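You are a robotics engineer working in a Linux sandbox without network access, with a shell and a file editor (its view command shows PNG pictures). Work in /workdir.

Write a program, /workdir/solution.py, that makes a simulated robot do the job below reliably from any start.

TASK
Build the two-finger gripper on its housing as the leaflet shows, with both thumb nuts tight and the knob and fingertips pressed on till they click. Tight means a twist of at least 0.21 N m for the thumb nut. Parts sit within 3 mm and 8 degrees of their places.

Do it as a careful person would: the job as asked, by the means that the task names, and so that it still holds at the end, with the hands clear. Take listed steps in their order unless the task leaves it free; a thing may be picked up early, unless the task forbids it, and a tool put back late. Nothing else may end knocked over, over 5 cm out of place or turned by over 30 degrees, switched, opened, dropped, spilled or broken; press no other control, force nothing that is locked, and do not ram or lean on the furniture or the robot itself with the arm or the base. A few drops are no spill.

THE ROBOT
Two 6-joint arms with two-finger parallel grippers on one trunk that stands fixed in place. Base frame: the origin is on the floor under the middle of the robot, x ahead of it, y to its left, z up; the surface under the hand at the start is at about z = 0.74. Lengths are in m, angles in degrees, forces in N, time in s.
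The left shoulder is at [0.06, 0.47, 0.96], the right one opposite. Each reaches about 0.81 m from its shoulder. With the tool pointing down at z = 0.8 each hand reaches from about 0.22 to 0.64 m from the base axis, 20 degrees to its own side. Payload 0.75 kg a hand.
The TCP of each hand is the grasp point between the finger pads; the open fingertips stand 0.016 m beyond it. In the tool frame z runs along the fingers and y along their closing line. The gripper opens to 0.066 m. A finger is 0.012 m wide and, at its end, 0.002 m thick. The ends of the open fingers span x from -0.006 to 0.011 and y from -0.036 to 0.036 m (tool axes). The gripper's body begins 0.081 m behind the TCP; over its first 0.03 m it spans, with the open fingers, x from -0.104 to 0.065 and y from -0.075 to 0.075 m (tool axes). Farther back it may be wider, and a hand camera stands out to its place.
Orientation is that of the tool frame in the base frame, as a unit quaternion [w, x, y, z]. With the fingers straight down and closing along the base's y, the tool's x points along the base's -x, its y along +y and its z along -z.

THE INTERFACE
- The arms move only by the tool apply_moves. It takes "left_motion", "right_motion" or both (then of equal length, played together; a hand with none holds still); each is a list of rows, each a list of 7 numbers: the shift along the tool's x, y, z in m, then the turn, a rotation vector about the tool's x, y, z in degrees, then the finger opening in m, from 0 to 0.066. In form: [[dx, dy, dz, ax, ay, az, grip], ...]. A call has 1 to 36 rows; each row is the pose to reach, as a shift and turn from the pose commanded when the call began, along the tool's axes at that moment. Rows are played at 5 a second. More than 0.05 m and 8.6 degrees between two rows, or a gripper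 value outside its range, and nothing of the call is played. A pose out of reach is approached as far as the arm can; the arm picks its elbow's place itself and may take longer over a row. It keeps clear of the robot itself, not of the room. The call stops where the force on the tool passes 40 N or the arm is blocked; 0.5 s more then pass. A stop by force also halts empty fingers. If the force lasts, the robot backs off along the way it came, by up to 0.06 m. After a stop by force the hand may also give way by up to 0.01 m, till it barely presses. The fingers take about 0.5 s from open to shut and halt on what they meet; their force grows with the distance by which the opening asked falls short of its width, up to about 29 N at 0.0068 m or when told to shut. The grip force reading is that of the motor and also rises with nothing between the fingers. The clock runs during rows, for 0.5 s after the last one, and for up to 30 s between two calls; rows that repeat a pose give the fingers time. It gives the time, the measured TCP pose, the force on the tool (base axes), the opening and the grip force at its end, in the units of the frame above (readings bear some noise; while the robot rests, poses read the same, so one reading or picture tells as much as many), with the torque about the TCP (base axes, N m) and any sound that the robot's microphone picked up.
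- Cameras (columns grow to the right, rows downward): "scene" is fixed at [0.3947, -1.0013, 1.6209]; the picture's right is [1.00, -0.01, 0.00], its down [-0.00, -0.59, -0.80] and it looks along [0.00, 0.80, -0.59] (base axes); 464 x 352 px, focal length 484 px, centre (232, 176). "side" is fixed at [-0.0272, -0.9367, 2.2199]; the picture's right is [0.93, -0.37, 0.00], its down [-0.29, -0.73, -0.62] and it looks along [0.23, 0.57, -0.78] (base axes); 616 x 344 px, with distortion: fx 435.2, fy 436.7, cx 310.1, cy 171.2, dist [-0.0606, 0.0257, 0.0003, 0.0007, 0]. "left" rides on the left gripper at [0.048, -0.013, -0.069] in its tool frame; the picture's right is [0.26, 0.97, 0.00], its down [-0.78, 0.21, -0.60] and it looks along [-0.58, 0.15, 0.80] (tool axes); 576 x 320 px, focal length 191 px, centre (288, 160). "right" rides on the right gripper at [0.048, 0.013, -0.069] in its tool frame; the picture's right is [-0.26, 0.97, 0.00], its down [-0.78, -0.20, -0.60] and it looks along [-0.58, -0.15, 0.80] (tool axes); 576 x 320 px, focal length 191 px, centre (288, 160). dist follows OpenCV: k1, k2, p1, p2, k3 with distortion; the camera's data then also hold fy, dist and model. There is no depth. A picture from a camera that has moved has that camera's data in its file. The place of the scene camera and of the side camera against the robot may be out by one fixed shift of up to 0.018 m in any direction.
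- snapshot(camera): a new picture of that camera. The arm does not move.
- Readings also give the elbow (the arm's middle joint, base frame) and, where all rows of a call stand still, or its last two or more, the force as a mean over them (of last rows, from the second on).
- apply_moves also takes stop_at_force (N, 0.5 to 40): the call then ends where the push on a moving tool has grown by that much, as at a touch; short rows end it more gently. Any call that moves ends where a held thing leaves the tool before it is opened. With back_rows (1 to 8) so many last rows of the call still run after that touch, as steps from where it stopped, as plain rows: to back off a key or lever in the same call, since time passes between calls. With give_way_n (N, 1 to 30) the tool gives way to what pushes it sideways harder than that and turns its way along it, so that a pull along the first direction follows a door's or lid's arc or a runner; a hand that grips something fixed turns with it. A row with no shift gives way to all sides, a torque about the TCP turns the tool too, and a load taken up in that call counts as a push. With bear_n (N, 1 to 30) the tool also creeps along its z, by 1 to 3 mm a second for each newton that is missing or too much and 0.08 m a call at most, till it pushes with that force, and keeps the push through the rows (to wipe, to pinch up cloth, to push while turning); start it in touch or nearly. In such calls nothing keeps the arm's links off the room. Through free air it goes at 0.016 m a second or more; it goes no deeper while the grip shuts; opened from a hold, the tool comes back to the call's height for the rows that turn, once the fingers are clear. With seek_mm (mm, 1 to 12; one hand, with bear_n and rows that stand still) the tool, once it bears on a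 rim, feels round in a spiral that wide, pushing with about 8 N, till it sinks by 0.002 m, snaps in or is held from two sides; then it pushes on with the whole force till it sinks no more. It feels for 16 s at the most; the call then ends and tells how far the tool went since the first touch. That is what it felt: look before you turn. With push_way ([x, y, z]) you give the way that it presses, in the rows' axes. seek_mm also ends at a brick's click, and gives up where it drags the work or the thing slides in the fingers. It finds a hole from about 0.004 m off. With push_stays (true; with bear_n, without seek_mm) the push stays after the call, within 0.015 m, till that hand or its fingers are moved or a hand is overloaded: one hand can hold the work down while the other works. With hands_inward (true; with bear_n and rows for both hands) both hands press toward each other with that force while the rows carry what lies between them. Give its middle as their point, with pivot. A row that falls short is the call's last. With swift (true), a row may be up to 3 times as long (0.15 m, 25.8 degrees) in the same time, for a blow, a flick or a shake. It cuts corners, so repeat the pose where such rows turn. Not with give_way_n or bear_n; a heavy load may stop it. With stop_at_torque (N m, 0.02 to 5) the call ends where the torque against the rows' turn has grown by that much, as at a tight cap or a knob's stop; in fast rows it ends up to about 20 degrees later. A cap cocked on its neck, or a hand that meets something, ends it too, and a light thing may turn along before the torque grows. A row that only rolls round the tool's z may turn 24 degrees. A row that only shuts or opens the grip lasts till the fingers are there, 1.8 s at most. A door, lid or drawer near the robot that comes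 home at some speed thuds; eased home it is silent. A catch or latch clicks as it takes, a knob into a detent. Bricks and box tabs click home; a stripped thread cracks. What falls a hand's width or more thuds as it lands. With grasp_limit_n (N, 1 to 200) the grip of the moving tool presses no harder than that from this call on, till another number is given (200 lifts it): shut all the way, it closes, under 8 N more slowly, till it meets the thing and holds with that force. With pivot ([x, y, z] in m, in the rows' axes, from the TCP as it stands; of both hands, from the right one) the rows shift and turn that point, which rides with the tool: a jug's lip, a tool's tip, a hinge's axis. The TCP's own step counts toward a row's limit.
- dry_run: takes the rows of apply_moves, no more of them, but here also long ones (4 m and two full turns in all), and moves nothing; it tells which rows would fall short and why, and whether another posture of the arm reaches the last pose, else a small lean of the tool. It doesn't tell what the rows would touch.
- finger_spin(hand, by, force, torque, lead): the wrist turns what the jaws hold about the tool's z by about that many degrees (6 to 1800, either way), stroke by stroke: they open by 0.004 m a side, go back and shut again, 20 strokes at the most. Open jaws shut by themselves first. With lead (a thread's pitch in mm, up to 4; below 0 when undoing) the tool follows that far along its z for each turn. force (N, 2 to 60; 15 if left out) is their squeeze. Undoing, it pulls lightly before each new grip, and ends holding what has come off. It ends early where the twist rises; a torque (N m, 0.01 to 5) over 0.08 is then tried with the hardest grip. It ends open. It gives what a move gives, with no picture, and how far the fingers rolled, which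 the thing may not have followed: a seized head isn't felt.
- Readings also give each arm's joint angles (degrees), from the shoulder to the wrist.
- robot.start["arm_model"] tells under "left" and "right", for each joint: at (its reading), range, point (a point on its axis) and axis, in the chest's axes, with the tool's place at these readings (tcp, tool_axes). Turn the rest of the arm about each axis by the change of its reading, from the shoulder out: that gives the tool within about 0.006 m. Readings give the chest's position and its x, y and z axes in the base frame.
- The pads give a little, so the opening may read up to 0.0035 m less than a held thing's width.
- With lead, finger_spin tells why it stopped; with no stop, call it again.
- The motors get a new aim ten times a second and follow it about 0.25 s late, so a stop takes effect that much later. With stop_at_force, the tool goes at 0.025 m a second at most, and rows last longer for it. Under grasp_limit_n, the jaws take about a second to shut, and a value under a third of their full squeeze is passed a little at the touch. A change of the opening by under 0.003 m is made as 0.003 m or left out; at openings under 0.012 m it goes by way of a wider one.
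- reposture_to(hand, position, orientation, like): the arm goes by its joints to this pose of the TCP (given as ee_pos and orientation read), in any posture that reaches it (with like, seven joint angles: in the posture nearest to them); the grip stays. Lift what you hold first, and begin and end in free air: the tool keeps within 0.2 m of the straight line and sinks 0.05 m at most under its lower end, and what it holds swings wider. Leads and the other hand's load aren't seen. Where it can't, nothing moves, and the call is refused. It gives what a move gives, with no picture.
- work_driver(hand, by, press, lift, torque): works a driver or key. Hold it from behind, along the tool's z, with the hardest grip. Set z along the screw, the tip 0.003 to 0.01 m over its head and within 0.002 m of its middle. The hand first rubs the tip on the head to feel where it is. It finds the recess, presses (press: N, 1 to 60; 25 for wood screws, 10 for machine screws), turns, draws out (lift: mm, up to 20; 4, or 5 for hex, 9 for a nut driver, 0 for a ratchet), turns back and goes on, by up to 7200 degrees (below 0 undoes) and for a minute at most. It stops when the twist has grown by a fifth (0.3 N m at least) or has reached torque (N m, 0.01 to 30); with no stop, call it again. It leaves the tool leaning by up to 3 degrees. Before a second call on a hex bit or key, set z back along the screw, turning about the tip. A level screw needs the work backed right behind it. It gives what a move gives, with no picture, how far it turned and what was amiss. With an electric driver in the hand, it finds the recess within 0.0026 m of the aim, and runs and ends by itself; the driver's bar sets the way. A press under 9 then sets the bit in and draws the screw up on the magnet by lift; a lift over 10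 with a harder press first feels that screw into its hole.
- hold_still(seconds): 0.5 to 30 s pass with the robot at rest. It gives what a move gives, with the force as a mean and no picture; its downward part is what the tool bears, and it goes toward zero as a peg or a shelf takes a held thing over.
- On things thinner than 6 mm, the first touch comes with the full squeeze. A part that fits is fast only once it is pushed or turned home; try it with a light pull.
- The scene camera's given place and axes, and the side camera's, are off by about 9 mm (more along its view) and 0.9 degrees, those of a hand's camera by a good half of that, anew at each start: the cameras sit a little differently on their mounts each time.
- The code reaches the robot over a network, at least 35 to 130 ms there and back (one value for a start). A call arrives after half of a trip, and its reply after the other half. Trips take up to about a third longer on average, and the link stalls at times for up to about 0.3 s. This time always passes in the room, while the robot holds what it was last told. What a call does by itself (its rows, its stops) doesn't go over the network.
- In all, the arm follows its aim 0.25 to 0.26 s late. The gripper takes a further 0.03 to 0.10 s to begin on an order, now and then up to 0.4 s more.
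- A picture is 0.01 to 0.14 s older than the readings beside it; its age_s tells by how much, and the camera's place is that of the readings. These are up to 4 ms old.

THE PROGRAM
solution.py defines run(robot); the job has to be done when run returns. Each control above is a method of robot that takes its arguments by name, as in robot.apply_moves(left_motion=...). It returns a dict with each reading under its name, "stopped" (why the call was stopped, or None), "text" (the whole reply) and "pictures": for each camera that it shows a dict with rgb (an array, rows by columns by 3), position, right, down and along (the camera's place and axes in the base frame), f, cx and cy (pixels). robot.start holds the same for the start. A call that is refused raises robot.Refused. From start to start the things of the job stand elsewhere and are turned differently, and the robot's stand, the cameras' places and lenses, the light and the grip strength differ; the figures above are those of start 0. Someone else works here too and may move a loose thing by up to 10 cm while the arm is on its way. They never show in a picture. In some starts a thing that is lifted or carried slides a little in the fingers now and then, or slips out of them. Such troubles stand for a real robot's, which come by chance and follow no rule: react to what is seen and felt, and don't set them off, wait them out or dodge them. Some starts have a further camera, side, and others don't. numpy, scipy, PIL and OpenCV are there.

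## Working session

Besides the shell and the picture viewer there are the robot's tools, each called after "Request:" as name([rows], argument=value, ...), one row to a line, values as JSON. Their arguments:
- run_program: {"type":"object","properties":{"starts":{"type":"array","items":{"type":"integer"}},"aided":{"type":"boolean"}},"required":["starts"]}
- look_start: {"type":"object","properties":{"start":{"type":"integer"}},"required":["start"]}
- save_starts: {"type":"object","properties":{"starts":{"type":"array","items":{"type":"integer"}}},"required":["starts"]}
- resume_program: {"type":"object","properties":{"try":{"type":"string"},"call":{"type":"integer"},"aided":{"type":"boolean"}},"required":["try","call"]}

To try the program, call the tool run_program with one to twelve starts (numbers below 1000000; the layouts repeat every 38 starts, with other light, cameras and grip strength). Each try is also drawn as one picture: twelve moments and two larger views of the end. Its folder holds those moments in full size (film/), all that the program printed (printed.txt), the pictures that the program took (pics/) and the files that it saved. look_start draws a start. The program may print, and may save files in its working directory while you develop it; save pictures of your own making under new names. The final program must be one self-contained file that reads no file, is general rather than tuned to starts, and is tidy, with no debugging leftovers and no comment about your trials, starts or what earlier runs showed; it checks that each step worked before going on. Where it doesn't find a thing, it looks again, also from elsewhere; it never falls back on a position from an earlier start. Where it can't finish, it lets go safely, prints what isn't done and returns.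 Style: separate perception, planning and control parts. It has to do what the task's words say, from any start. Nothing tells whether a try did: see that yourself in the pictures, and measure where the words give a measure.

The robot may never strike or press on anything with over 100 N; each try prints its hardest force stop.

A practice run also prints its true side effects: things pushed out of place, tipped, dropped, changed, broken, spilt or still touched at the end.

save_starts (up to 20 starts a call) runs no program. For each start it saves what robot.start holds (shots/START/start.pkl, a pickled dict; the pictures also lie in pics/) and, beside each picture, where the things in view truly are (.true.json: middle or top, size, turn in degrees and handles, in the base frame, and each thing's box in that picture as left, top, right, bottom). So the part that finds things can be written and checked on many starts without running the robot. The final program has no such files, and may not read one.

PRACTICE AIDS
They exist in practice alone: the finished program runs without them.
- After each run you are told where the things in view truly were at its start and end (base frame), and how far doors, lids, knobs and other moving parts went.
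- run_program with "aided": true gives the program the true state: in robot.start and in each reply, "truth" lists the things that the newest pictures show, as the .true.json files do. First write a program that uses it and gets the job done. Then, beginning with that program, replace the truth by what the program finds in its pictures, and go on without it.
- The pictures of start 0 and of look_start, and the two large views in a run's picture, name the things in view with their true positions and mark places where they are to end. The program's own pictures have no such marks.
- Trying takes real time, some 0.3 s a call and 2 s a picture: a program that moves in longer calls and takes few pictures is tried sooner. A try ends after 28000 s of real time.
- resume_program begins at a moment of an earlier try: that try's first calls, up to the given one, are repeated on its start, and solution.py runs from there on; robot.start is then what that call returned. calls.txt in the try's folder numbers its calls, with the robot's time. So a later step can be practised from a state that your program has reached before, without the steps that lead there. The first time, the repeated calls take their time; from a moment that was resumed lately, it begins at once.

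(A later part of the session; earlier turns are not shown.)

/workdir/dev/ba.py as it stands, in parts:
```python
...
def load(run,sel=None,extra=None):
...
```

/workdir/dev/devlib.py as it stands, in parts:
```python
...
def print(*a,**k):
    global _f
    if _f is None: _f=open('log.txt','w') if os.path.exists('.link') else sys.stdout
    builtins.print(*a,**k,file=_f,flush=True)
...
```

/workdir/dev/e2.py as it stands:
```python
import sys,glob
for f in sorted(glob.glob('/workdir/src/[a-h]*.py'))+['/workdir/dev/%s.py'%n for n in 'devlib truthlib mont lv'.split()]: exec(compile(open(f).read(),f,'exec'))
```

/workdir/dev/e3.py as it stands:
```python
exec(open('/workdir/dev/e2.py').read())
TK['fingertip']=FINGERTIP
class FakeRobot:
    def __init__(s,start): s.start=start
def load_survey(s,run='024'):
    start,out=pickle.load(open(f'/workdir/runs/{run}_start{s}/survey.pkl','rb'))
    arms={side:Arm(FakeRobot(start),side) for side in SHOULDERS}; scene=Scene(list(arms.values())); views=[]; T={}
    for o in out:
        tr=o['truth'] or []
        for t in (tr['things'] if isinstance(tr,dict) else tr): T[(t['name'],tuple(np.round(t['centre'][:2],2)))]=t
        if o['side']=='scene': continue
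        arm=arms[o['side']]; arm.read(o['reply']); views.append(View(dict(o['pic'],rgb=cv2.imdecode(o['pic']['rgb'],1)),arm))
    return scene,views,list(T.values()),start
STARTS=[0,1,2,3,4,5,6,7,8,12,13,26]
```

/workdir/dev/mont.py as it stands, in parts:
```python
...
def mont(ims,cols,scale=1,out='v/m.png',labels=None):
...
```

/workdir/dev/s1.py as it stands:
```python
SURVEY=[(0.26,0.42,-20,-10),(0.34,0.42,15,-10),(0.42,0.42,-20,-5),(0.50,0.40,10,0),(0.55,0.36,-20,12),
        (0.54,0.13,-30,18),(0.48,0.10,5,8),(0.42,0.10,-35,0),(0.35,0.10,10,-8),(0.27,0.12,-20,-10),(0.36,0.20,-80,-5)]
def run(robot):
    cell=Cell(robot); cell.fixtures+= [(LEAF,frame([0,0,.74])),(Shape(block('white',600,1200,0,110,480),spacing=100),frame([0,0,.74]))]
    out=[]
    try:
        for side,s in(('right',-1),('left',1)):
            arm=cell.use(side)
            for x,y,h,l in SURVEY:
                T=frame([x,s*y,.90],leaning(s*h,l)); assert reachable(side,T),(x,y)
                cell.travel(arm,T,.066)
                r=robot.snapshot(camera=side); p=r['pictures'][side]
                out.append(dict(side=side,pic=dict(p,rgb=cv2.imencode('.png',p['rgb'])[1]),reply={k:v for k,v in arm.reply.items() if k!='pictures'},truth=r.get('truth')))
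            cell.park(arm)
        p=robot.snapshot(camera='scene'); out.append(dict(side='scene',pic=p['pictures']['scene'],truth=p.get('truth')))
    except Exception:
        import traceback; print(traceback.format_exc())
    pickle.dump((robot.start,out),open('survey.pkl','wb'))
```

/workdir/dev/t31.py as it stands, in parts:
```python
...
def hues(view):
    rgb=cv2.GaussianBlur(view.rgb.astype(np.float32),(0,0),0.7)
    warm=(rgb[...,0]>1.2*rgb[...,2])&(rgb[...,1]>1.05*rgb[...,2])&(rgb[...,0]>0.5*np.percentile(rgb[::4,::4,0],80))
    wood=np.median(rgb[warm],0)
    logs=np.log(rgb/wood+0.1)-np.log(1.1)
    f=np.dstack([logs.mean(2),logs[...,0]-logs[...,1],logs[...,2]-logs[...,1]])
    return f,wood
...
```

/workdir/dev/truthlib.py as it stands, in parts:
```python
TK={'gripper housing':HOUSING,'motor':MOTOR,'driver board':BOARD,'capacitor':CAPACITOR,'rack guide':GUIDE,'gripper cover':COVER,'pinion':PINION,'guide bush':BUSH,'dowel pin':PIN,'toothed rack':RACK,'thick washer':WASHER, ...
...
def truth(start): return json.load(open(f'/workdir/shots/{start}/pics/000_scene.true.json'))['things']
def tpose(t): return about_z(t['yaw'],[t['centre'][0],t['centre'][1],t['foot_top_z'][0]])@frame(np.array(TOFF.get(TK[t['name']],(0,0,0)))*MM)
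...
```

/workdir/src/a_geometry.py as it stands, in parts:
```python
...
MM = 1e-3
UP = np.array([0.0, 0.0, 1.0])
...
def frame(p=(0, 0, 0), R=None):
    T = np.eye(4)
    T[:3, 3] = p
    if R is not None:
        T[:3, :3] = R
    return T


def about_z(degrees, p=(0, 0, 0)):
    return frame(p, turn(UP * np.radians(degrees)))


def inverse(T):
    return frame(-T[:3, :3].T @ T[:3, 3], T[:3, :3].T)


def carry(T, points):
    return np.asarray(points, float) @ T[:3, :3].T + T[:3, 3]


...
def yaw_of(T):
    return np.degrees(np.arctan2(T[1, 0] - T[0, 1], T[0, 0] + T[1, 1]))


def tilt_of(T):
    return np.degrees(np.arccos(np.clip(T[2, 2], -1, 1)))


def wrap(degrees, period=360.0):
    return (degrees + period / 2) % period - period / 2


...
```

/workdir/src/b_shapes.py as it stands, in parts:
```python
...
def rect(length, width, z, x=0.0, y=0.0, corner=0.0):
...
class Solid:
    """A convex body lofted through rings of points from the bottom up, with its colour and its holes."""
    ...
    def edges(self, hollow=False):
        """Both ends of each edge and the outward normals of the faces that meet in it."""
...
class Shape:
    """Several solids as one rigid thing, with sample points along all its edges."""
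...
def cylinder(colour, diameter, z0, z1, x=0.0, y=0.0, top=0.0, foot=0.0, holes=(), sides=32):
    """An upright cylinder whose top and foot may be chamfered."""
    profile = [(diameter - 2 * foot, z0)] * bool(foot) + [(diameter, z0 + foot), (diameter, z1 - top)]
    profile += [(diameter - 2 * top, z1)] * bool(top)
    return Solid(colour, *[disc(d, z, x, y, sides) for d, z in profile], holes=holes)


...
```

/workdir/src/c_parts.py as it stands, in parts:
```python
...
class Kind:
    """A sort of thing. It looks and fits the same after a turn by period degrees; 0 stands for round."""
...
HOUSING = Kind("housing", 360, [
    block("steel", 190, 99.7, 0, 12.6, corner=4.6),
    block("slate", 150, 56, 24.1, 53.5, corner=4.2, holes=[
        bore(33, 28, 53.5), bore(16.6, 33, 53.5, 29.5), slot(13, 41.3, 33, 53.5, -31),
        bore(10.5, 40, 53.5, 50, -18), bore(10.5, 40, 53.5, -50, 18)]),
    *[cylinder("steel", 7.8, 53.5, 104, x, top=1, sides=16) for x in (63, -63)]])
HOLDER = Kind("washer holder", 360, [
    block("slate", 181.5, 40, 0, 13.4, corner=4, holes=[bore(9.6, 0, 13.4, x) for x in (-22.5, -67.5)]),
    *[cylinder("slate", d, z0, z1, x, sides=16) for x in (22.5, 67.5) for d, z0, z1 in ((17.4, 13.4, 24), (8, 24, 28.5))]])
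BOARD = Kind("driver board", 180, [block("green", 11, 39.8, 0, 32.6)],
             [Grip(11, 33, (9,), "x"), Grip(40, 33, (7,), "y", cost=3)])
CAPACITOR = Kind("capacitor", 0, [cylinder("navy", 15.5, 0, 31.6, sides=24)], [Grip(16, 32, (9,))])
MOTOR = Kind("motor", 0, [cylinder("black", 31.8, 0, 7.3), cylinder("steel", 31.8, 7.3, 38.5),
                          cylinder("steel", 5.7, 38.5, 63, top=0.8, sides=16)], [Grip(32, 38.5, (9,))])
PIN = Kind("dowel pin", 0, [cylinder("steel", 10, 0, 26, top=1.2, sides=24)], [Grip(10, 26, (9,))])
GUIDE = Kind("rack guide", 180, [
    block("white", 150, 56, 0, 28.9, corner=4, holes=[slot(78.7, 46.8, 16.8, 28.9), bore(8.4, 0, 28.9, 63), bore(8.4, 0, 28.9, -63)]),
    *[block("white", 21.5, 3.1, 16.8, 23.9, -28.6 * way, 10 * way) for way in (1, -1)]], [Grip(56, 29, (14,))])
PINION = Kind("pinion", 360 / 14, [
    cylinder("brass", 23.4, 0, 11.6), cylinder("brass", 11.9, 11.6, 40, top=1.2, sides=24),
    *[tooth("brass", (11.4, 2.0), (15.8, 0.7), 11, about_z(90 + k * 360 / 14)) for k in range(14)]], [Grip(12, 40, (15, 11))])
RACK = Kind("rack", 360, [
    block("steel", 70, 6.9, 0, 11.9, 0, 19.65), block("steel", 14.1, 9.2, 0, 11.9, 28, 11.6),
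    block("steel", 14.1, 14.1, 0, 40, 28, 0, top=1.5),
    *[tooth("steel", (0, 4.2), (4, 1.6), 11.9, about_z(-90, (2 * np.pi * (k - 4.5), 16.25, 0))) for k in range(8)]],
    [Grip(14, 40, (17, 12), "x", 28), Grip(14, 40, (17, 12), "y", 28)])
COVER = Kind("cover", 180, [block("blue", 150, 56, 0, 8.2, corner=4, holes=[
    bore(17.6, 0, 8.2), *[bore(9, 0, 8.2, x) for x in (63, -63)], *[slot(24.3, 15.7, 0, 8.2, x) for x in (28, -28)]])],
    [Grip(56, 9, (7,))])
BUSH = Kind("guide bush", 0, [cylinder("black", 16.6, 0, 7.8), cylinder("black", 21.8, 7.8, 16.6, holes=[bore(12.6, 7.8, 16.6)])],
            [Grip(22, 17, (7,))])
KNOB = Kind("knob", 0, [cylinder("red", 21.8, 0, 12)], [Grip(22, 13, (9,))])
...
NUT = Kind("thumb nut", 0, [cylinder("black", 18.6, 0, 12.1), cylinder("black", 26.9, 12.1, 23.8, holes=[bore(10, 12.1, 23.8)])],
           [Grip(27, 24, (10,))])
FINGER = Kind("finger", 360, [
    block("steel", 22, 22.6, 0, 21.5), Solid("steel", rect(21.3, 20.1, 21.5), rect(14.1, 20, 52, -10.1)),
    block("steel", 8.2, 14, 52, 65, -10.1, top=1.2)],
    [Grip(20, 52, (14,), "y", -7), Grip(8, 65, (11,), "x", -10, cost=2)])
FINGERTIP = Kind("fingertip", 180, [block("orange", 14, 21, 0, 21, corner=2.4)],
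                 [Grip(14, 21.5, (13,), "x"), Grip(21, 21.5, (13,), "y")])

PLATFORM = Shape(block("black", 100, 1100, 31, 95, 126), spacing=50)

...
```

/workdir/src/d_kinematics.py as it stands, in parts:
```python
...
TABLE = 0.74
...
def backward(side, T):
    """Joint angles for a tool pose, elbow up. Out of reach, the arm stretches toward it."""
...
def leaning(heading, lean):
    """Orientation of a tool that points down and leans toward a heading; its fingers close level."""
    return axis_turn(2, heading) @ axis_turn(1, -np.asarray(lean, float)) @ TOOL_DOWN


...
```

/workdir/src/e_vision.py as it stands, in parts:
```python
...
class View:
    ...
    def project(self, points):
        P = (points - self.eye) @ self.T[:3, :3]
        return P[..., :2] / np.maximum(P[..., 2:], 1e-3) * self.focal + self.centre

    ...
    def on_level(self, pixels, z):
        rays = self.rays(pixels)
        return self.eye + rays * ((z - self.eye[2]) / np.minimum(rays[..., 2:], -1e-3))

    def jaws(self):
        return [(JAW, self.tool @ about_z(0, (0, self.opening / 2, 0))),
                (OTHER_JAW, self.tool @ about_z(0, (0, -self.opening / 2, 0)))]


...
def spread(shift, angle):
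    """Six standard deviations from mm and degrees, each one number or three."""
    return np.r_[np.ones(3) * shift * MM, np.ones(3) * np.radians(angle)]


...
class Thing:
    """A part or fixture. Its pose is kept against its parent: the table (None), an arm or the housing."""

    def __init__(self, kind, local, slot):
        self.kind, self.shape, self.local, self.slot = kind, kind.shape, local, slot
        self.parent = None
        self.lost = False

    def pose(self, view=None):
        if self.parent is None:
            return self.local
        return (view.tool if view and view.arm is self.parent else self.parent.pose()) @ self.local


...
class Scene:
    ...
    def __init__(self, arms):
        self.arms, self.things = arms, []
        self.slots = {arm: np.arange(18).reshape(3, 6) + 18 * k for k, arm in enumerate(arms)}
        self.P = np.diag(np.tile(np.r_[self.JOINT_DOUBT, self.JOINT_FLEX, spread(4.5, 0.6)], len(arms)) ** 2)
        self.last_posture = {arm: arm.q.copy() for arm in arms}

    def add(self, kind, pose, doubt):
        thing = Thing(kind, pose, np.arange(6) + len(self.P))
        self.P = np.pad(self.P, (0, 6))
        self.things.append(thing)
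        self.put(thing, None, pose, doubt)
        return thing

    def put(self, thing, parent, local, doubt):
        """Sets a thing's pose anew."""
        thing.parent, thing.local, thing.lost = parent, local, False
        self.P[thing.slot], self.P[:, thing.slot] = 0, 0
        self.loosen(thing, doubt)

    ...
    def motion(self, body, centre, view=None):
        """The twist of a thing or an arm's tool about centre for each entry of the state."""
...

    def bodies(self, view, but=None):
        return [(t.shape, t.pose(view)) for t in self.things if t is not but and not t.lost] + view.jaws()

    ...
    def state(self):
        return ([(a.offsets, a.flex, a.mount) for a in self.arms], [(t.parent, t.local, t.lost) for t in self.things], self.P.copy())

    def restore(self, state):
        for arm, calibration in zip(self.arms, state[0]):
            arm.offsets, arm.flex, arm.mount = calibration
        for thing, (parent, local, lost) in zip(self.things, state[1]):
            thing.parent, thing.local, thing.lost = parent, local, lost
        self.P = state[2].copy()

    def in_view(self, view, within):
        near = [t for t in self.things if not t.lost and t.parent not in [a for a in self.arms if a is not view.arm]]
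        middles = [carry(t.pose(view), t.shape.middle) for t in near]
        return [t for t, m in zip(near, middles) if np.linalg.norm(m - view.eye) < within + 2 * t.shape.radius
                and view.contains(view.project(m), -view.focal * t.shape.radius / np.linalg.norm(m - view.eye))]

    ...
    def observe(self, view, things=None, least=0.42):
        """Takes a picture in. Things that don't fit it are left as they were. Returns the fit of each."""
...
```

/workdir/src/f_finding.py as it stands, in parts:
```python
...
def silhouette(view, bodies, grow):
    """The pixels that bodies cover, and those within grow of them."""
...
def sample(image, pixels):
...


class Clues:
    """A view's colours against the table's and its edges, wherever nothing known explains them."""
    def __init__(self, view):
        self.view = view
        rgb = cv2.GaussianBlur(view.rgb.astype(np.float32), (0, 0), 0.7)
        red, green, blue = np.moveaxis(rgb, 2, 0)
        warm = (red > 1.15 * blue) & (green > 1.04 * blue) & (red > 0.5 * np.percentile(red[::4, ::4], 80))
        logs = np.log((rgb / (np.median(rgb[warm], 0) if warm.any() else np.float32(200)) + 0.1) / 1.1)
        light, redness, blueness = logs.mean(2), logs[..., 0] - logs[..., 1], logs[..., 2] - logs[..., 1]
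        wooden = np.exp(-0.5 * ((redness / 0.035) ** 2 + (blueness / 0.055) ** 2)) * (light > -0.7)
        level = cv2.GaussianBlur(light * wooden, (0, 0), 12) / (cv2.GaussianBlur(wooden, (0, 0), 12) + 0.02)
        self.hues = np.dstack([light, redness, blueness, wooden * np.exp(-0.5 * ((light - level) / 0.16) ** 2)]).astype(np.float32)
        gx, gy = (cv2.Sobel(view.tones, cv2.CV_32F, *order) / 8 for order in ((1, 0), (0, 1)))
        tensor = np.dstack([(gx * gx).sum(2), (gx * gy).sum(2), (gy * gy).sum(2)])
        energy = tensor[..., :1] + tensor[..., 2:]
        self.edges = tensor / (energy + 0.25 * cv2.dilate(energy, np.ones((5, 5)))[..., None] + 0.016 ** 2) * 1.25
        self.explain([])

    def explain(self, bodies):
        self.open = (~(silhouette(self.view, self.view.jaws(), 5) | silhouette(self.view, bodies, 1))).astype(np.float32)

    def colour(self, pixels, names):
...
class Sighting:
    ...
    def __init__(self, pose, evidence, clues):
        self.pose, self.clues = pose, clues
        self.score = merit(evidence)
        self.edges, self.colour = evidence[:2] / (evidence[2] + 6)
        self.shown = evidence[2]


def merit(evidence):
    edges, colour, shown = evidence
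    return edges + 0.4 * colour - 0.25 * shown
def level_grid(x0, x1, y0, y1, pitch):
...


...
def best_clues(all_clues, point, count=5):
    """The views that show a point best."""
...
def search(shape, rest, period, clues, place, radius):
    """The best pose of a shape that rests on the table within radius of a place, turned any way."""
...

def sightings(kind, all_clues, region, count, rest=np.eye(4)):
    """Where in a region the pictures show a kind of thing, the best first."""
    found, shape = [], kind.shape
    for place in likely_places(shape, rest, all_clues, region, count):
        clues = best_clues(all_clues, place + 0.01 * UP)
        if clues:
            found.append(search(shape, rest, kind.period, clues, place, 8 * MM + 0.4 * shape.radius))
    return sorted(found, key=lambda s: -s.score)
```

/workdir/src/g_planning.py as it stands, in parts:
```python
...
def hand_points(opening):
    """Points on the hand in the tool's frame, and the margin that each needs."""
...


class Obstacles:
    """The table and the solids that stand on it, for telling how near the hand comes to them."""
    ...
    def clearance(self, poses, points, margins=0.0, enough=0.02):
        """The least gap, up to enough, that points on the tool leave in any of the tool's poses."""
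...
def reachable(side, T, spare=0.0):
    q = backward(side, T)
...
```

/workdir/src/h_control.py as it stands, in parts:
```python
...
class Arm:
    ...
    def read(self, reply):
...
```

View /workdir/v/m.png

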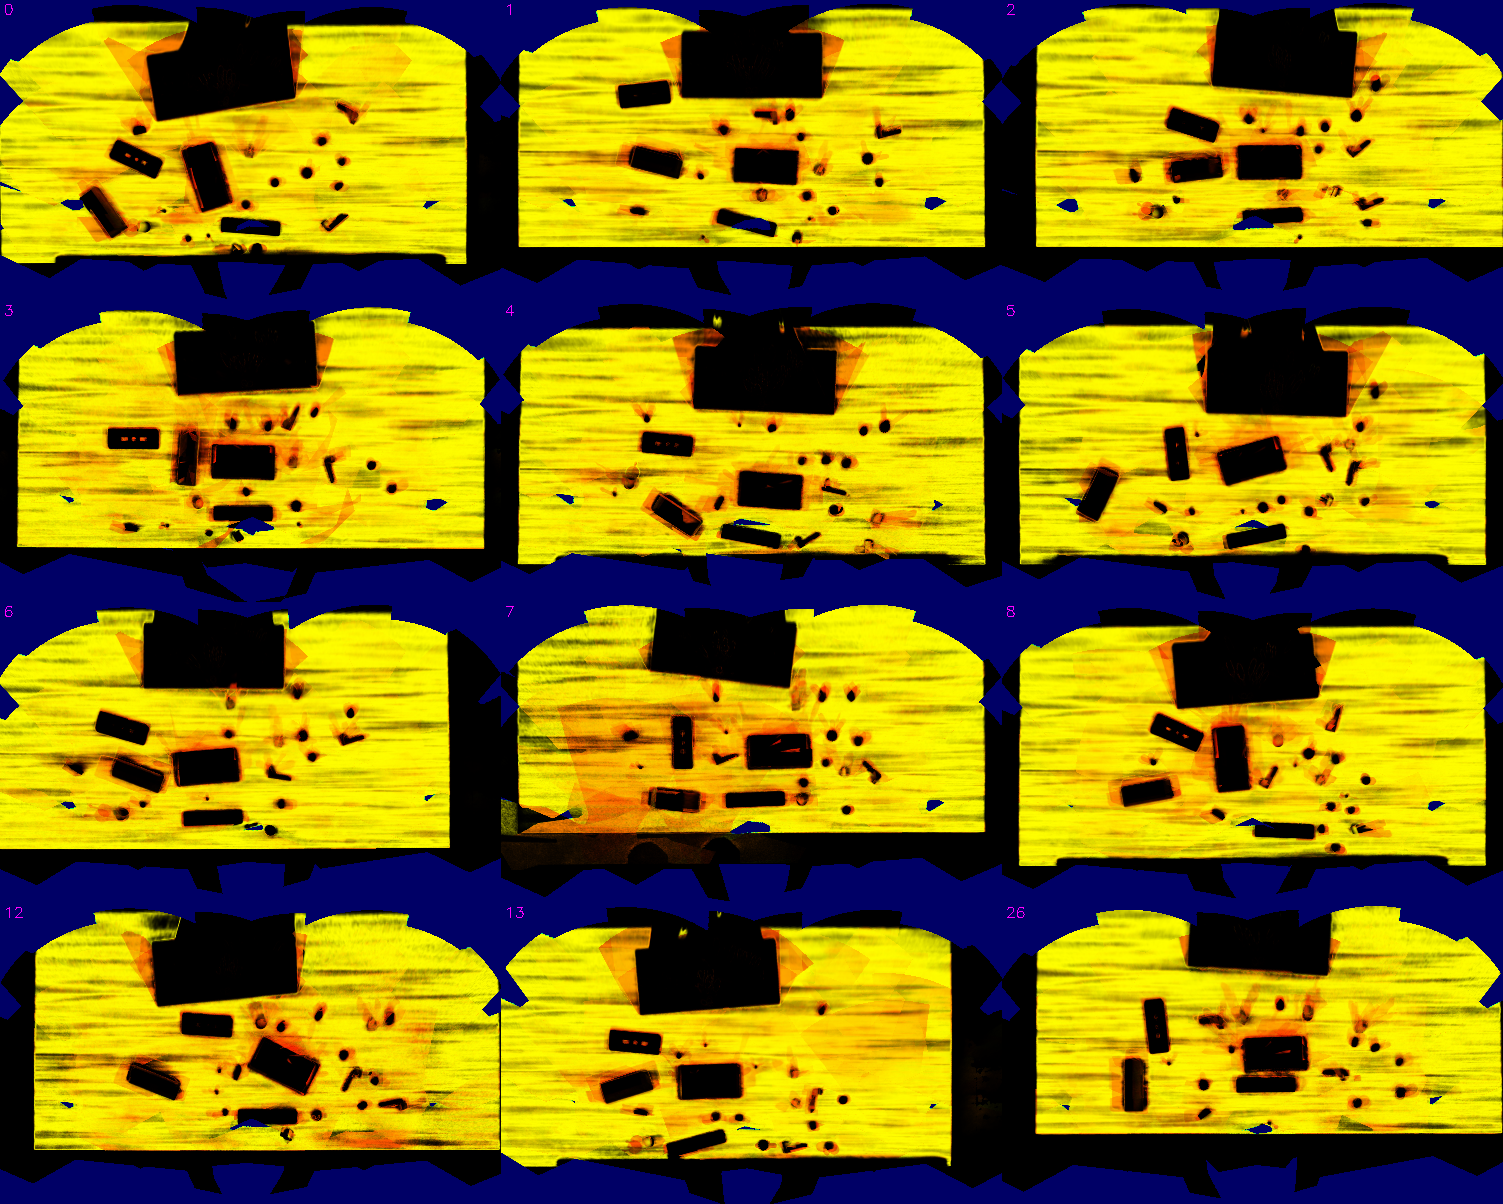

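```bash
cd /workdir; cat > dev/t34.py <<'E'
exec(open('dev/e3.py').read())
P=np.array([t['centre'][:2] for s in range(28) for t in truth(s)]); P=np.vstack([P,P*[1,-1]])
G=level_grid(.19,.71,-.6,.6,.02).reshape(-1,3)+[0,0,.755]
dens=np.exp(-.5*((G[:,None,:2]-P)**2).sum(2)/.03**2).sum(1); W=np.minimum(dens/2,1)**.5; G,W=G[W>.15],W[W>.15]
sc,V,T,st=load_survey(1); M={'right':V[0],'left':V[11]}; OPEN={s:(~silhouette(v,v.jaws(),12)).astype(np.float32) for s,v in M.items()}
for o in OPEN.values(): o[:8]=0;o[-8:]=0;o[:,:8]=0;o[:,-8:]=0
OB=Obstacles([(Shape(Solid('white',rect(200,900,0,680),rect(50,900,270,755)),spacing=99),frame([0,0,.74]))])
def cover(x,y,h,lean,z=.90):
    out=[]
    for side,s in(('left',1),('right',-1)):
        T=frame([x,s*y,z],leaning(s*h,lean)); q=backward(side,T)
        if not reachable(side,T,.012) or abs(q[3])>40 or abs(q[5])>120 or q[2]>150 or OB.clearance(T,*hand_points(.066),.1)<.045: return None
        v=M[side]; v.T=T@v.arm.mount; v.eye=v.T[:3,3]; d=np.linalg.norm(G-v.eye,axis=1)
        out.append(sample(OPEN[side],v.project(G)[None])[0]*np.clip((.42-d)/.14,0,1))
    return sum(out)
C={(x,y,h,l):cover(x,y,h,l) for x in(.22,.26,.30,.34,.38,.42,.46,.5,.54) for y in(0,.06,.12,.2,.28,.36,.44) for h in(-90,-60,-30,0,30) for l in(10,0,-10,-20)}; C={k:v for k,v in C.items() if v is not None}
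K=list(C); A=np.array([C[k] for k in K])
f=lambda c:(-W*np.exp(-c/1.1)).sum(-1)
exec(open('dev/s1.py').read().split('def run')[0]); c=sum(cover(*k) if cover(*k) is not None else 0 for k in SURVEY); print('old',f(c),[(W*(c<t)).sum()/W.sum() for t in(1,2,3)])
ch=[]
for n in range(12):
    ch.append(f(A[ch].sum(0)+A).argmax())
    for _ in range(3):
        for i in range(len(ch)): ch[i]=f(A[ch].sum(0)-A[ch[i]]+A).argmax()
    c=A[ch].sum(0)
    if n>7: print(n+1,f(c).round(1),np.round([(W*(c<t)).sum()/W.sum() for t in(1,2,3)],3),sorted(K[i] for i in ch))
E
python3 dev/t34.py
```

```text
old -171.62979429037173 [np.float64(0.03642706779526649), np.float64(0.23681834470734547), np.float64(0.5460134907663685)]
9 -132.3 [0.02 0.14 0.49] [(0.22, 0.36, -90, -20), (0.26, 0.44, -90, -20), (0.3, 0, 0, -20), (0.3, 0.12, -30, -20), (0.42, 0.36, 0, -20), (0.46, 0.2, -30, -20), (0.5, 0.2, -60, -10), (0.5, 0.28, -60, -20), (0.5, 0.28, 0, -20)]
10 -105.5 [0.01 0.12 0.37] [(0.26, 0.36, -90, -20), (0.26, 0.44, -90, -20), (0.3, 0, 0, -20), (0.3, 0.36, -60, -20), (0.34, 0.06, 0, -20), (0.42, 0.36, 0, -20), (0.5, 0.2, -60, -10), (0.5, 0.2, -30, -10), (0.5, 0.28, -60, -20), (0.5, 0.28, 0, -20)]
11 -85.1 [0.   0.08 0.29] [(0.26, 0.36, -90, -20), (0.26, 0.44, -90, -20), (0.3, 0, 0, -20), (0.3, 0.36, -60, -20), (0.34, 0.06, 0, -20), (0.42, 0.36, 0, -20), (0.5, 0.2, -60, -10), (0.5, 0.28, -60, -20), (0.5, 0.28, -30, -20), (0.5, 0.36, 0, -20), (0.54, 0.2, -60, 0)]
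12 -67.2 [0.   0.05 0.2 ] [(0.22, 0.36, -90, -20), (0.26, 0.44, -90, -20), (0.3, 0, 0, -20), (0.3, 0.12, -30, -20), (0.3, 0.36, -60, -20), (0.34, 0.06, 0, -20), (0.42, 0.36, 0, -20), (0.5, 0.28, -60, -20), (0.5, 0.28, -30, -20), (0.5, 0.36, 0, -20), (0.54, 0.2, -60, 0), (0.54, 0.28, -60, -10)]
```

```bash
cd /workdir; python3 - <<'E'
s=open('src/e_vision.py').read()
s=s.replace('''    def bodies(self, view, but=None):''','''    def sight(self, thing, pose, view):
        """Stands a thing on the table where a view shows it, as unsure of that as of the camera's pose."""
        yaw = 4 if thing.kind.period and tilt_of(pose) < 45 or tilt_of(pose) > 45 else 0.01
        self.put(thing, None, pose, spread([30, 30, 0.05], [0.02, 0.02, 3 * yaw]))
        A = (self.motion(thing, pose[:3, 3]) - self.motion(view.arm, pose[:3, 3], view))[[0, 1, 5]]
        self.P = self.P - self.P @ A.T @ np.linalg.solve(A @ self.P @ A.T + np.diag(spread(2, yaw)[[0, 1, 5]] ** 2), A @ self.P)

    def bodies(self, view, but=None):''')
open('src/e_vision.py','w').write(s)
s=open('src/c_parts.py').read()
s=s.replace('''PLATFORM = Shape(''','''PEGS = [about_z(0, (x * MM, 0, 24 * MM)) for x in (22.5, 67.5)]
FULL_HOLDER = Kind("washer holder", 360, [*HOLDER.shape.solids, *[cylinder("steel", 22.8, 24, 27.9, x) for x in (22.5, 67.5)]])
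LEAFLET_WIDTH = 424
LEAFLET = Shape(Solid("white", rect(210, LEAFLET_WIDTH + 10, 0, 101), rect(20, LEAFLET_WIDTH + 10, 272, 156)), spacing=50)
PLATFORM = Shape(''')
open('src/c_parts.py','w').write(s)
s=open('src/f_finding.py').read()
s=s.replace('''        wooden = np.exp(-0.5 * ((redness / 0.035) ** 2 + (blueness / 0.055) ** 2)) * (light > -0.7)
''','''        off = ((redness - np.clip(redness, -0.012, 0.025)) / 0.03) ** 2 + ((blueness - np.clip(blueness, -0.05, 0.02)) / 0.045) ** 2
        wooden = np.exp(-0.5 * off) * (light > -0.7)
''')
s=s.replace('''        self.explain([])

    def explain(self, bodies):
        self.open = (~(silhouette(self.view, self.view.jaws(), 5) | silhouette(self.view, bodies, 1))).astype(np.float32)
''','''        self.jaws = silhouette(view, view.jaws(), 5)
        self.explain([], None)

    def explain(self, bodies, table):
        """Leaves open what is neither one of the bodies nor beyond the table's bounds."""
        closed = self.jaws | silhouette(self.view, bodies, 1)
        if table:
            x, y, _ = np.moveaxis(self.view.on_level(np.indices(self.view.size).T, TABLE), 2, 0)
            closed |= (x < table[0]) | (x > table[1]) | (y < table[2]) | (y > table[3])
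        self.open = (~closed).astype(np.float32)
''')
s=s.replace('''def sightings(kind, all_clues, region, count, rest=np.eye(4)):''','''def sightings(kind, all_clues, region, count, rest=np.eye(4), views=5):''').replace("best_clues(all_clues, place + 0.01 * UP)","best_clues(all_clues, place + 0.01 * UP, views)")
s+='''

def bare_table(all_clues):
    """A grid on the table, and at each of its points how surely some picture shows bare wood there."""
    grid = level_grid(0.1, 0.9, -0.75, 0.75, 4 * MM) + TABLE * UP
    wood = np.zeros(grid.shape[:2], np.float32)
    for clues in all_clues:
        near = np.linalg.norm(grid - clues.view.eye, axis=2) < 0.5
        wood = np.maximum(wood, near * sample(clues.hues[..., 3] * ~clues.jaws, clues.view.project(grid)))
    return grid, wood


def table_bounds(grid, wood):
    x = grid[np.median(wood[:, np.abs(grid[0, :, 1]) < 0.5], 1) > 0.5, 0, 0]
    y = grid[0, np.median(wood[np.abs(grid[:, 0, 0] - 0.45) < 0.2], 0) > 0.5, 1]
    return (x.min() + 5 * MM, 0.8, min(y.min() + 6 * MM, -0.5), max(y.max() - 6 * MM, 0.5)) if len(x) and len(y) else None


def leaflet_pose(grid, wood):
    """The middle of the leaflet's lower edge: bare wood before and beside it, none behind."""
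    pitch, half = grid[1, 0, 0] - grid[0, 0, 0], LEAFLET_WIDTH * MM / 2
    local = level_grid(-0.1, 0.1, -0.28, 0.28, pitch)
    best = -np.inf, None
    for yaw in np.arange(-25, 25.1, 1.0):
        x, y, _ = np.moveaxis(local @ about_z(yaw)[:3, :3], 2, 0)
        pattern = ((x > -0.015) & (x < 0.06) & (np.abs(y) < half + 0.015)) * np.where((x > 0) & (np.abs(y) < half), -1, 1)
        fit = cv2.filter2D(wood - 0.5, -1, pattern.astype(np.float32), borderType=cv2.BORDER_CONSTANT)
        fit[(grid[..., 0] < 0.45) | (grid[..., 0] > 0.78)] = -np.inf
        best = max(best, (fit.max(), about_z(yaw, grid.reshape(-1, 3)[fit.argmax()])), key=lambda b: b[0])
    return best[1]


class Survey:
    """Finds things in a set of views and enters them in the scene."""

    def __init__(self, scene, views):
        self.scene, self.clues = scene, [Clues(view) for view in views]

    def register(self):
        """Sets each view's pose by the things that it shows, and closes what they cover."""
        scene = self.scene
        for clues in self.clues:
            before = scene.state()
            scene.observe(clues.view, scene.in_view(clues.view, 0.35))
            scene.restore(before)
        self.explain()

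    def explain(self):
        for clues in self.clues:
            clues.explain(self.scene.standing() + self.scene.fixtures[1:], self.scene.table)

    def enter(self, thing, sighting, views=3):
        self.scene.sight(thing, sighting.pose, sighting.clues[0].view)
        for arm in sorted(self.scene.arms, key=lambda a: a is not sighting.clues[0].view.arm):
            for clues in best_clues([c for c in self.clues if c.view.arm is arm], sighting.pose[:3, 3], views):
                self.scene.observe(clues.view, [thing])

    def lay_out(self):
        """Finds the housing, by it the cameras' errors, and then the table's bounds and the leaflet."""
        found = sightings(HOUSING, self.clues, (0.25, 0.62, -0.35, 0.35), 3, views=1)
        if not found or not found[0].sure():
            return None
        housing = self.scene.add(HOUSING)
        self.enter(housing, found[0], 6)
        self.register()
        housing.lost = True
        self.explain()
        place = housing.pose()[:3, 3]
        again = search(HOUSING.shape, np.eye(4), 360, best_clues(self.clues, place), place, 5 * MM)
        housing.local, housing.lost = housing.local @ about_z(180 * (abs(yaw_of(inverse(again.pose) @ housing.local)) > 90)), False
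        grid, wood = bare_table(self.clues)
        self.scene.table = table_bounds(grid, wood)
        self.scene.fixtures[1:] = [(LEAFLET, leaflet_pose(grid, wood))]
        self.explain()
        return housing

    def find(self, kind, count, region=(0.18, 0.72, -0.62, 0.62)):
        """The best sightings of a kind, up to count, that are sure and don't overlap."""
        chosen = []
        for sighting in sightings(kind, self.clues, region, 2 * count + 3):
            middle = carry(sighting.pose, kind.shape.middle)
            if sighting.sure() and all(np.linalg.norm(carry(s.pose, kind.shape.middle) - middle) > kind.shape.radius for s in chosen):
                chosen.append(sighting)
        return chosen[:count]
'''
s=s.replace('''        self.shown = evidence[2]
''','''        self.shown = evidence[2]

    def sure(self):
        return self.edges > 0.25 and self.score > 4
''')
open('src/f_finding.py','w').write(s)
s=open('src/e_vision.py').read()
s=s.replace('''        self.arms, self.things = arms, []
''','''        self.arms, self.things = arms, []
        self.fixtures, self.table = [(PLATFORM, frame(TABLE * UP))], None
''').replace('''    def add(self, kind, pose, doubt):
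        thing = Thing(kind, pose, np.arange(6) + len(self.P))
        self.P = np.pad(self.P, (0, 6))
        self.things.append(thing)
        self.put(thing, None, pose, doubt)
        return thing
''','''    def add(self, kind):
        """A new thing, lost until it is given a pose."""
        self.things.append(Thing(kind, np.arange(6) + len(self.P)))
        self.P = np.pad(self.P, (0, 6))
        return self.things[-1]

    def standing(self, but=()):
        """Shapes and poses of the things that no hand holds."""
        return [(t.shape, t.pose()) for t in self.things if not t.lost and t not in but and t.parent not in self.arms]
''').replace('''    def __init__(self, kind, local, slot):
        self.kind, self.shape, self.local, self.slot = kind, kind.shape, local, slot
        self.parent = None
        self.lost = False
''','''    def __init__(self, kind, slot):
        self.kind, self.shape, self.slot = kind, kind.shape, slot
        self.parent, self.local, self.lost = None, np.eye(4), True
''')
open('src/e_vision.py','w').write(s)
E
cat > dev/t35.py <<'E'
exec(open('dev/e3.py').read())
ORDER=[(COVER,1),(FULL_HOLDER,1),(GUIDE,1),(FINGERTIP,2),(KNOB,1),(NUT,2),(BOARD,1),(CAPACITOR,1),(PINION,1),(BUSH,1),(RACK,2),(MOTOR,1),(FINGER,2),(PIN,2)]
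_s=sightings
def sightings(*a,**k):
    global LAST; LAST=_s(*a,**k); return LAST
def err(k,pose,T):
    tr=[tpose(t) for t in T if TK[t['name']] is k]
    if not tr: return 0,0
    P=min(tr,key=lambda P:np.linalg.norm(P[:2,3]-pose[:2,3])); return np.linalg.norm(P[:2,3]-pose[:2,3])*1e3,wrap(yaw_of(P)-yaw_of(pose),k.period) if k.period else 0
def test(s,run='024'):
    sc,V,T,st=load_survey(s,run); t0=time.time(); S=Survey(sc,V); H=S.lay_out(); o=[]
    print('start',s,'housing e%.2f'%LAST[0].edges,np.round(err(HOUSING,H.pose(),T),1),'leaf',sc.fixtures[1][1][:2,3],round(yaw_of(sc.fixtures[1][1])),np.round(sc.table,2))
    for k,n in ORDER:
        F=S.find(k,n); rest=[f for f in LAST if f not in F]
        for f in F:
            t=sc.add(HOLDER if k is FULL_HOLDER else k); S.enter(t,f); e=err(k,t.pose(),T)
            if e[0]>4 or abs(e[1])>6 or f.edges<.36 or f.score<12: o.append('%s %.0f e%.2f c%.2f [%.0fmm %.0fd]'%(k.name,f.score,f.edges,f.colour,*e))
        if len(F)<n: o.append('MISSING '+k.name)
        if rest and (len(F)<n or rest[0].score>.5*F[-1].score): f=rest[0]; o.append('(next %s %.0f e%.2f c%.2f [%.0fmm])'%(k.name,f.score,f.edges,f.colour,err(k,f.pose,T)[0]))
        S.register() if k in(GUIDE,NUT,BUSH) else S.explain()
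    print('   %.0fs'%(time.time()-t0),'; '.join(o)); return sc,S,T
if len(sys.argv)>1:
    for s in sys.argv[1:]: test(int(s))
E
export OMP_NUM_THREADS=1; (python3 dev/t35.py 0 1 2 3 4 5 > /tmp/a.txt 2>&1 & python3 dev/t35.py 6 7 8 12 13 26 > /tmp/b.txt 2>&1; wait); cat /tmp/a.txt /tmp/b.txt
```

```text
start 0 housing e0.52 [2.7 0. ] leaf [0.62 0.07] 10 [ 0.2   0.8  -0.65  0.74]
   39s fingertip 36 e0.47 c0.54 [4mm 0d]; fingertip 28 e0.44 c0.45 [140mm -12d]; thumb nut 64 e0.63 c0.67 [134mm 0d]; pinion 51 e0.38 c0.84 [4mm -0d]; (next motor 26 e0.27 c0.38 [384mm]); (next finger 64 e0.44 c0.59 [1mm])
start 1 housing e0.59 [4.9 0. ] leaf [ 0.66 -0.01] 1 [ 0.21  0.8  -0.69  0.69]
   47s (next washer holder 27 e0.49 c0.67 [0mm]); pinion 37 e0.32 c0.77 [2mm 0d]; rack 40 e0.33 c0.70 [3mm 0d]; finger 50 e0.41 c0.65 [4mm -0d]; (next finger 47 e0.40 c0.63 [4mm])
start 2 housing e0.63 [4.  0.7] leaf [ 0.68 -0.09] -5 [ 0.22  0.8  -0.74  0.64]
   46s capacitor 10 e0.44 c-0.02 [3mm 0d]; (next motor 26 e0.26 c0.44 [379mm]); (next finger 50 e0.53 c0.54 [2mm])
start 3 housing e0.32 [3.2 0.8] leaf [0.68 0.01] 3 [ 0.21  0.8  -0.7   0.69]
   46s capacitor 4 e0.45 c-0.20 [3mm 0d]; pinion 38 e0.36 c0.83 [3mm -0d]; guide bush 35 e0.55 c0.67 [6mm 0d]; rack 73 e0.49 c0.86 [5mm 0d]; rack 59 e0.40 c0.82 [5mm 0d]; finger 67 e0.46 c0.65 [5mm 1d]; (next finger 61 e0.48 c0.65 [5mm]); dowel pin 17 e0.41 c0.62 [4mm 0d]
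start 4 housing e0.31 [ 0.7 -0.1] leaf [ 0.62 -0.04] -2 [ 0.2   0.8  -0.69  0.69]
   47s capacitor 32 e0.61 c0.14 [4mm 0d]; motor 50 e0.55 c0.65 [6mm 0d]; dowel pin 25 e0.50 c0.72 [5mm 0d]; MISSING dowel pin; (next dowel pin 3 e0.28 c0.23 [350mm])
start 5 housing e0.42 [ 2.1 -0.5] leaf [ 0.61 -0.07] -2 [ 0.2  0.8 -0.7  0.7]
   50s pinion 42 e0.34 c0.80 [1mm -0d]; MISSING dowel pin; (next dowel pin 4 e0.23 c0.40 [235mm])
start 6 housing e0.59 [ 4.2 -0.2] leaf [0.7  0.11] 1 [ 0.22  0.8  -0.59  0.74]
   48s cover 210 e0.76 c0.87 [6mm -0d]; rack guide 129 e0.58 c0.82 [5mm -1d]; (next thumb nut 9 e0.30 c0.09 [0mm]); driver board 36 e0.62 c0.11 [6mm -0d]; pinion 42 e0.37 c0.88 [6mm -2d]; guide bush 48 e0.62 c0.71 [5mm 0d]; rack 86 e0.52 c0.91 [5mm -1d]; rack 81 e0.49 c0.81 [7mm -1d]; finger 43 e0.41 c0.43 [6mm -1d]; finger 15 e0.28 c0.39 [7mm -2d]; (next finger 15 e0.28 c0.35 [6mm]); dowel pin 5 e0.34 c0.26 [46mm 0d]; (next dowel pin 4 e0.31 c0.23 [56mm])
start 7 housing e0.56 [ 3.5 -0.3] leaf [0.72 0.1 ] -7 [ 0.26  0.8  -0.69  0.7 ]
   46s cover 144 e0.62 c0.84 [8mm -1d]; rack guide 62 e0.33 c0.65 [8mm -1d]; driver board 56 e0.59 c0.40 [11mm -1d]; capacitor 43 e0.66 c0.48 [8mm 0d]; pinion 52 e0.43 c0.82 [5mm -1d]; rack 78 e0.48 c0.84 [7mm -0d]; finger 34 e0.39 c0.49 [6mm -2d]; (next finger 17 e0.25 c0.35 [5mm]); dowel pin 32 e0.50 c0.71 [7mm 0d]; dowel pin 24 e0.49 c0.54 [10mm 0d]
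start 8 housing e0.61 [ 7.9 -0.1] leaf [0.64 0.02] 5 [ 0.19  0.8  -0.69  0.7 ]
   42s cover 165 e0.66 c0.74 [7mm -0d]; rack guide 133 e0.56 c0.88 [8mm -1d]; driver board 46 e0.60 c0.22 [7mm -0d]; capacitor 35 e0.62 c0.32 [10mm 0d]; pinion 47 e0.39 c0.84 [5mm -0d]; rack 63 e0.46 c0.72 [6mm -1d]; rack 63 e0.45 c0.82 [5mm -0d]; motor 84 e0.56 c0.66 [6mm 0d]; (next finger 18 e0.27 c0.68 [19mm]); dowel pin 33 e0.52 c0.74 [5mm 0d]
start 12 housing e0.47 [1.6 0.7] leaf [0.66 0.07] 5 [ 0.22  0.8  -0.74  0.64]
   51s pinion 26 e0.33 c0.54 [2mm -1d]; (next finger 36 e0.42 c0.48 [2mm])
start 13 housing e0.51 [5.3 0.2] leaf [0.63 0.12] 4 [ 0.19  0.8  -0.6   0.74]
   42s cover 184 e0.62 c0.84 [6mm 1d]; rack guide 106 e0.55 c0.76 [5mm 0d]; guide bush 31 e0.56 c0.48 [6mm 0d]; rack 53 e0.40 c0.77 [6mm 1d]; rack 20 e0.41 c0.81 [5mm 0d]; (next rack 15 e0.25 c0.78 [241mm]); motor 25 e0.33 c0.32 [452mm 0d]; (next motor 24 e0.26 c0.36 [481mm]); finger 63 e0.46 c0.66 [6mm 1d]; MISSING finger; (next finger 15 e0.25 c0.84 [255mm]); dowel pin 23 e0.52 c0.64 [4mm 0d]; MISSING dowel pin; (next dowel pin 7 e0.15 c0.76 [229mm])
start 26 housing e0.42 [ 5.8 -0.7] leaf [ 0.74 -0.01] -3 [ 0.26  0.8  -0.74  0.64]
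   50s cover 164 e0.68 c0.78 [11mm -1d]; rack guide 121 e0.58 c0.66 [12mm -1d]; driver board 36 e0.59 c0.17 [10mm -0d]; capacitor 41 e0.61 c0.30 [8mm 0d]; pinion 42 e0.32 c0.85 [10mm -1d]; rack 49 e0.44 c0.69 [4mm -0d]; rack 37 e0.30 c0.63 [10mm -0d]; motor 67 e0.55 c0.72 [6mm 0d]; finger 55 e0.50 c0.56 [6mm -2d]; finger 41 e0.44 c0.58 [10mm -3d]; (next finger 23 e0.24 c0.60 [12mm]); dowel pin 32 e0.52 c0.75 [11mm 0d]; dowel pin 13 e0.42 c0.57 [7mm 0d]
```

```bash
cd /workdir; cat > dev/t36.py <<'E'
sys_argv=__import__('sys').argv; __import__('sys').argv=sys_argv[:1]
exec(open('dev/t35.py').read())
cal=pickle.load(open('dev/cal.pkl','rb'))
ims=[];lab=[]
for s,k,xy in ((4,PIN,(.577,.036)),(4,PIN,(.369,.41)),(6,PIN,(.285,-.017)),(13,MOTOR,(.235,.307)),(13,FINGER,(.347,-.13)),(13,FINGER,(.438,-.124)),(13,PIN,(.458,-.013)),(3,CAPACITOR,(.255,.123)),(5,PIN,(.317,.029))):
    sc,V,T,st=load_survey(s)
    for v,(Tc,tool) in zip(V,cal[s]): v.T,v.tool,v.eye=Tc,tool,Tc[:3,3]
    C=[Clues(v) for v in V]; p=np.r_[xy,.755]; B=best_clues(C,p)
    f=search(k.shape,np.eye(4),k.period,B,p*[1,1,0]+.74*UP,.006); print(s,k.name,'%.0f e%.2f c%.2f'%(f.score,f.edges,f.colour))
    for j in range(5):
        if j<len(B):
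            c=B[j]; u=c.view.project(p); im=cv2.getRectSubPix(c.view.rgb,(64,64),tuple(map(float,u))); w=cv2.getRectSubPix(c.edges[...,0]+c.edges[...,2],(64,64),tuple(map(float,u)))
            ims.append(cv2.resize(np.hstack([im,np.dstack([np.clip(w*255,0,255).astype(np.uint8)]*3)]),None,fx=2.5,fy=2.5,interpolation=cv2.INTER_CUBIC))
        else: ims.append(np.zeros((160,320,3),np.uint8))
        lab.append('%d %s'%(s,k.name))
mont(ims,5,labels=lab)
E
python3 dev/t36.py
```

```text
4 dowel pin 34 e0.51 c0.77
4 dowel pin 25 e0.50 c0.74
6 dowel pin 8 e0.46 c0.51
13 motor 49 e0.61 c0.56
13 finger 38 e0.40 c0.55
13 finger 58 e0.43 c0.65
13 dowel pin 21 e0.48 c0.67
3 capacitor 4 e0.45 c-0.18
5 dowel pin 18 e0.44 c0.67
```

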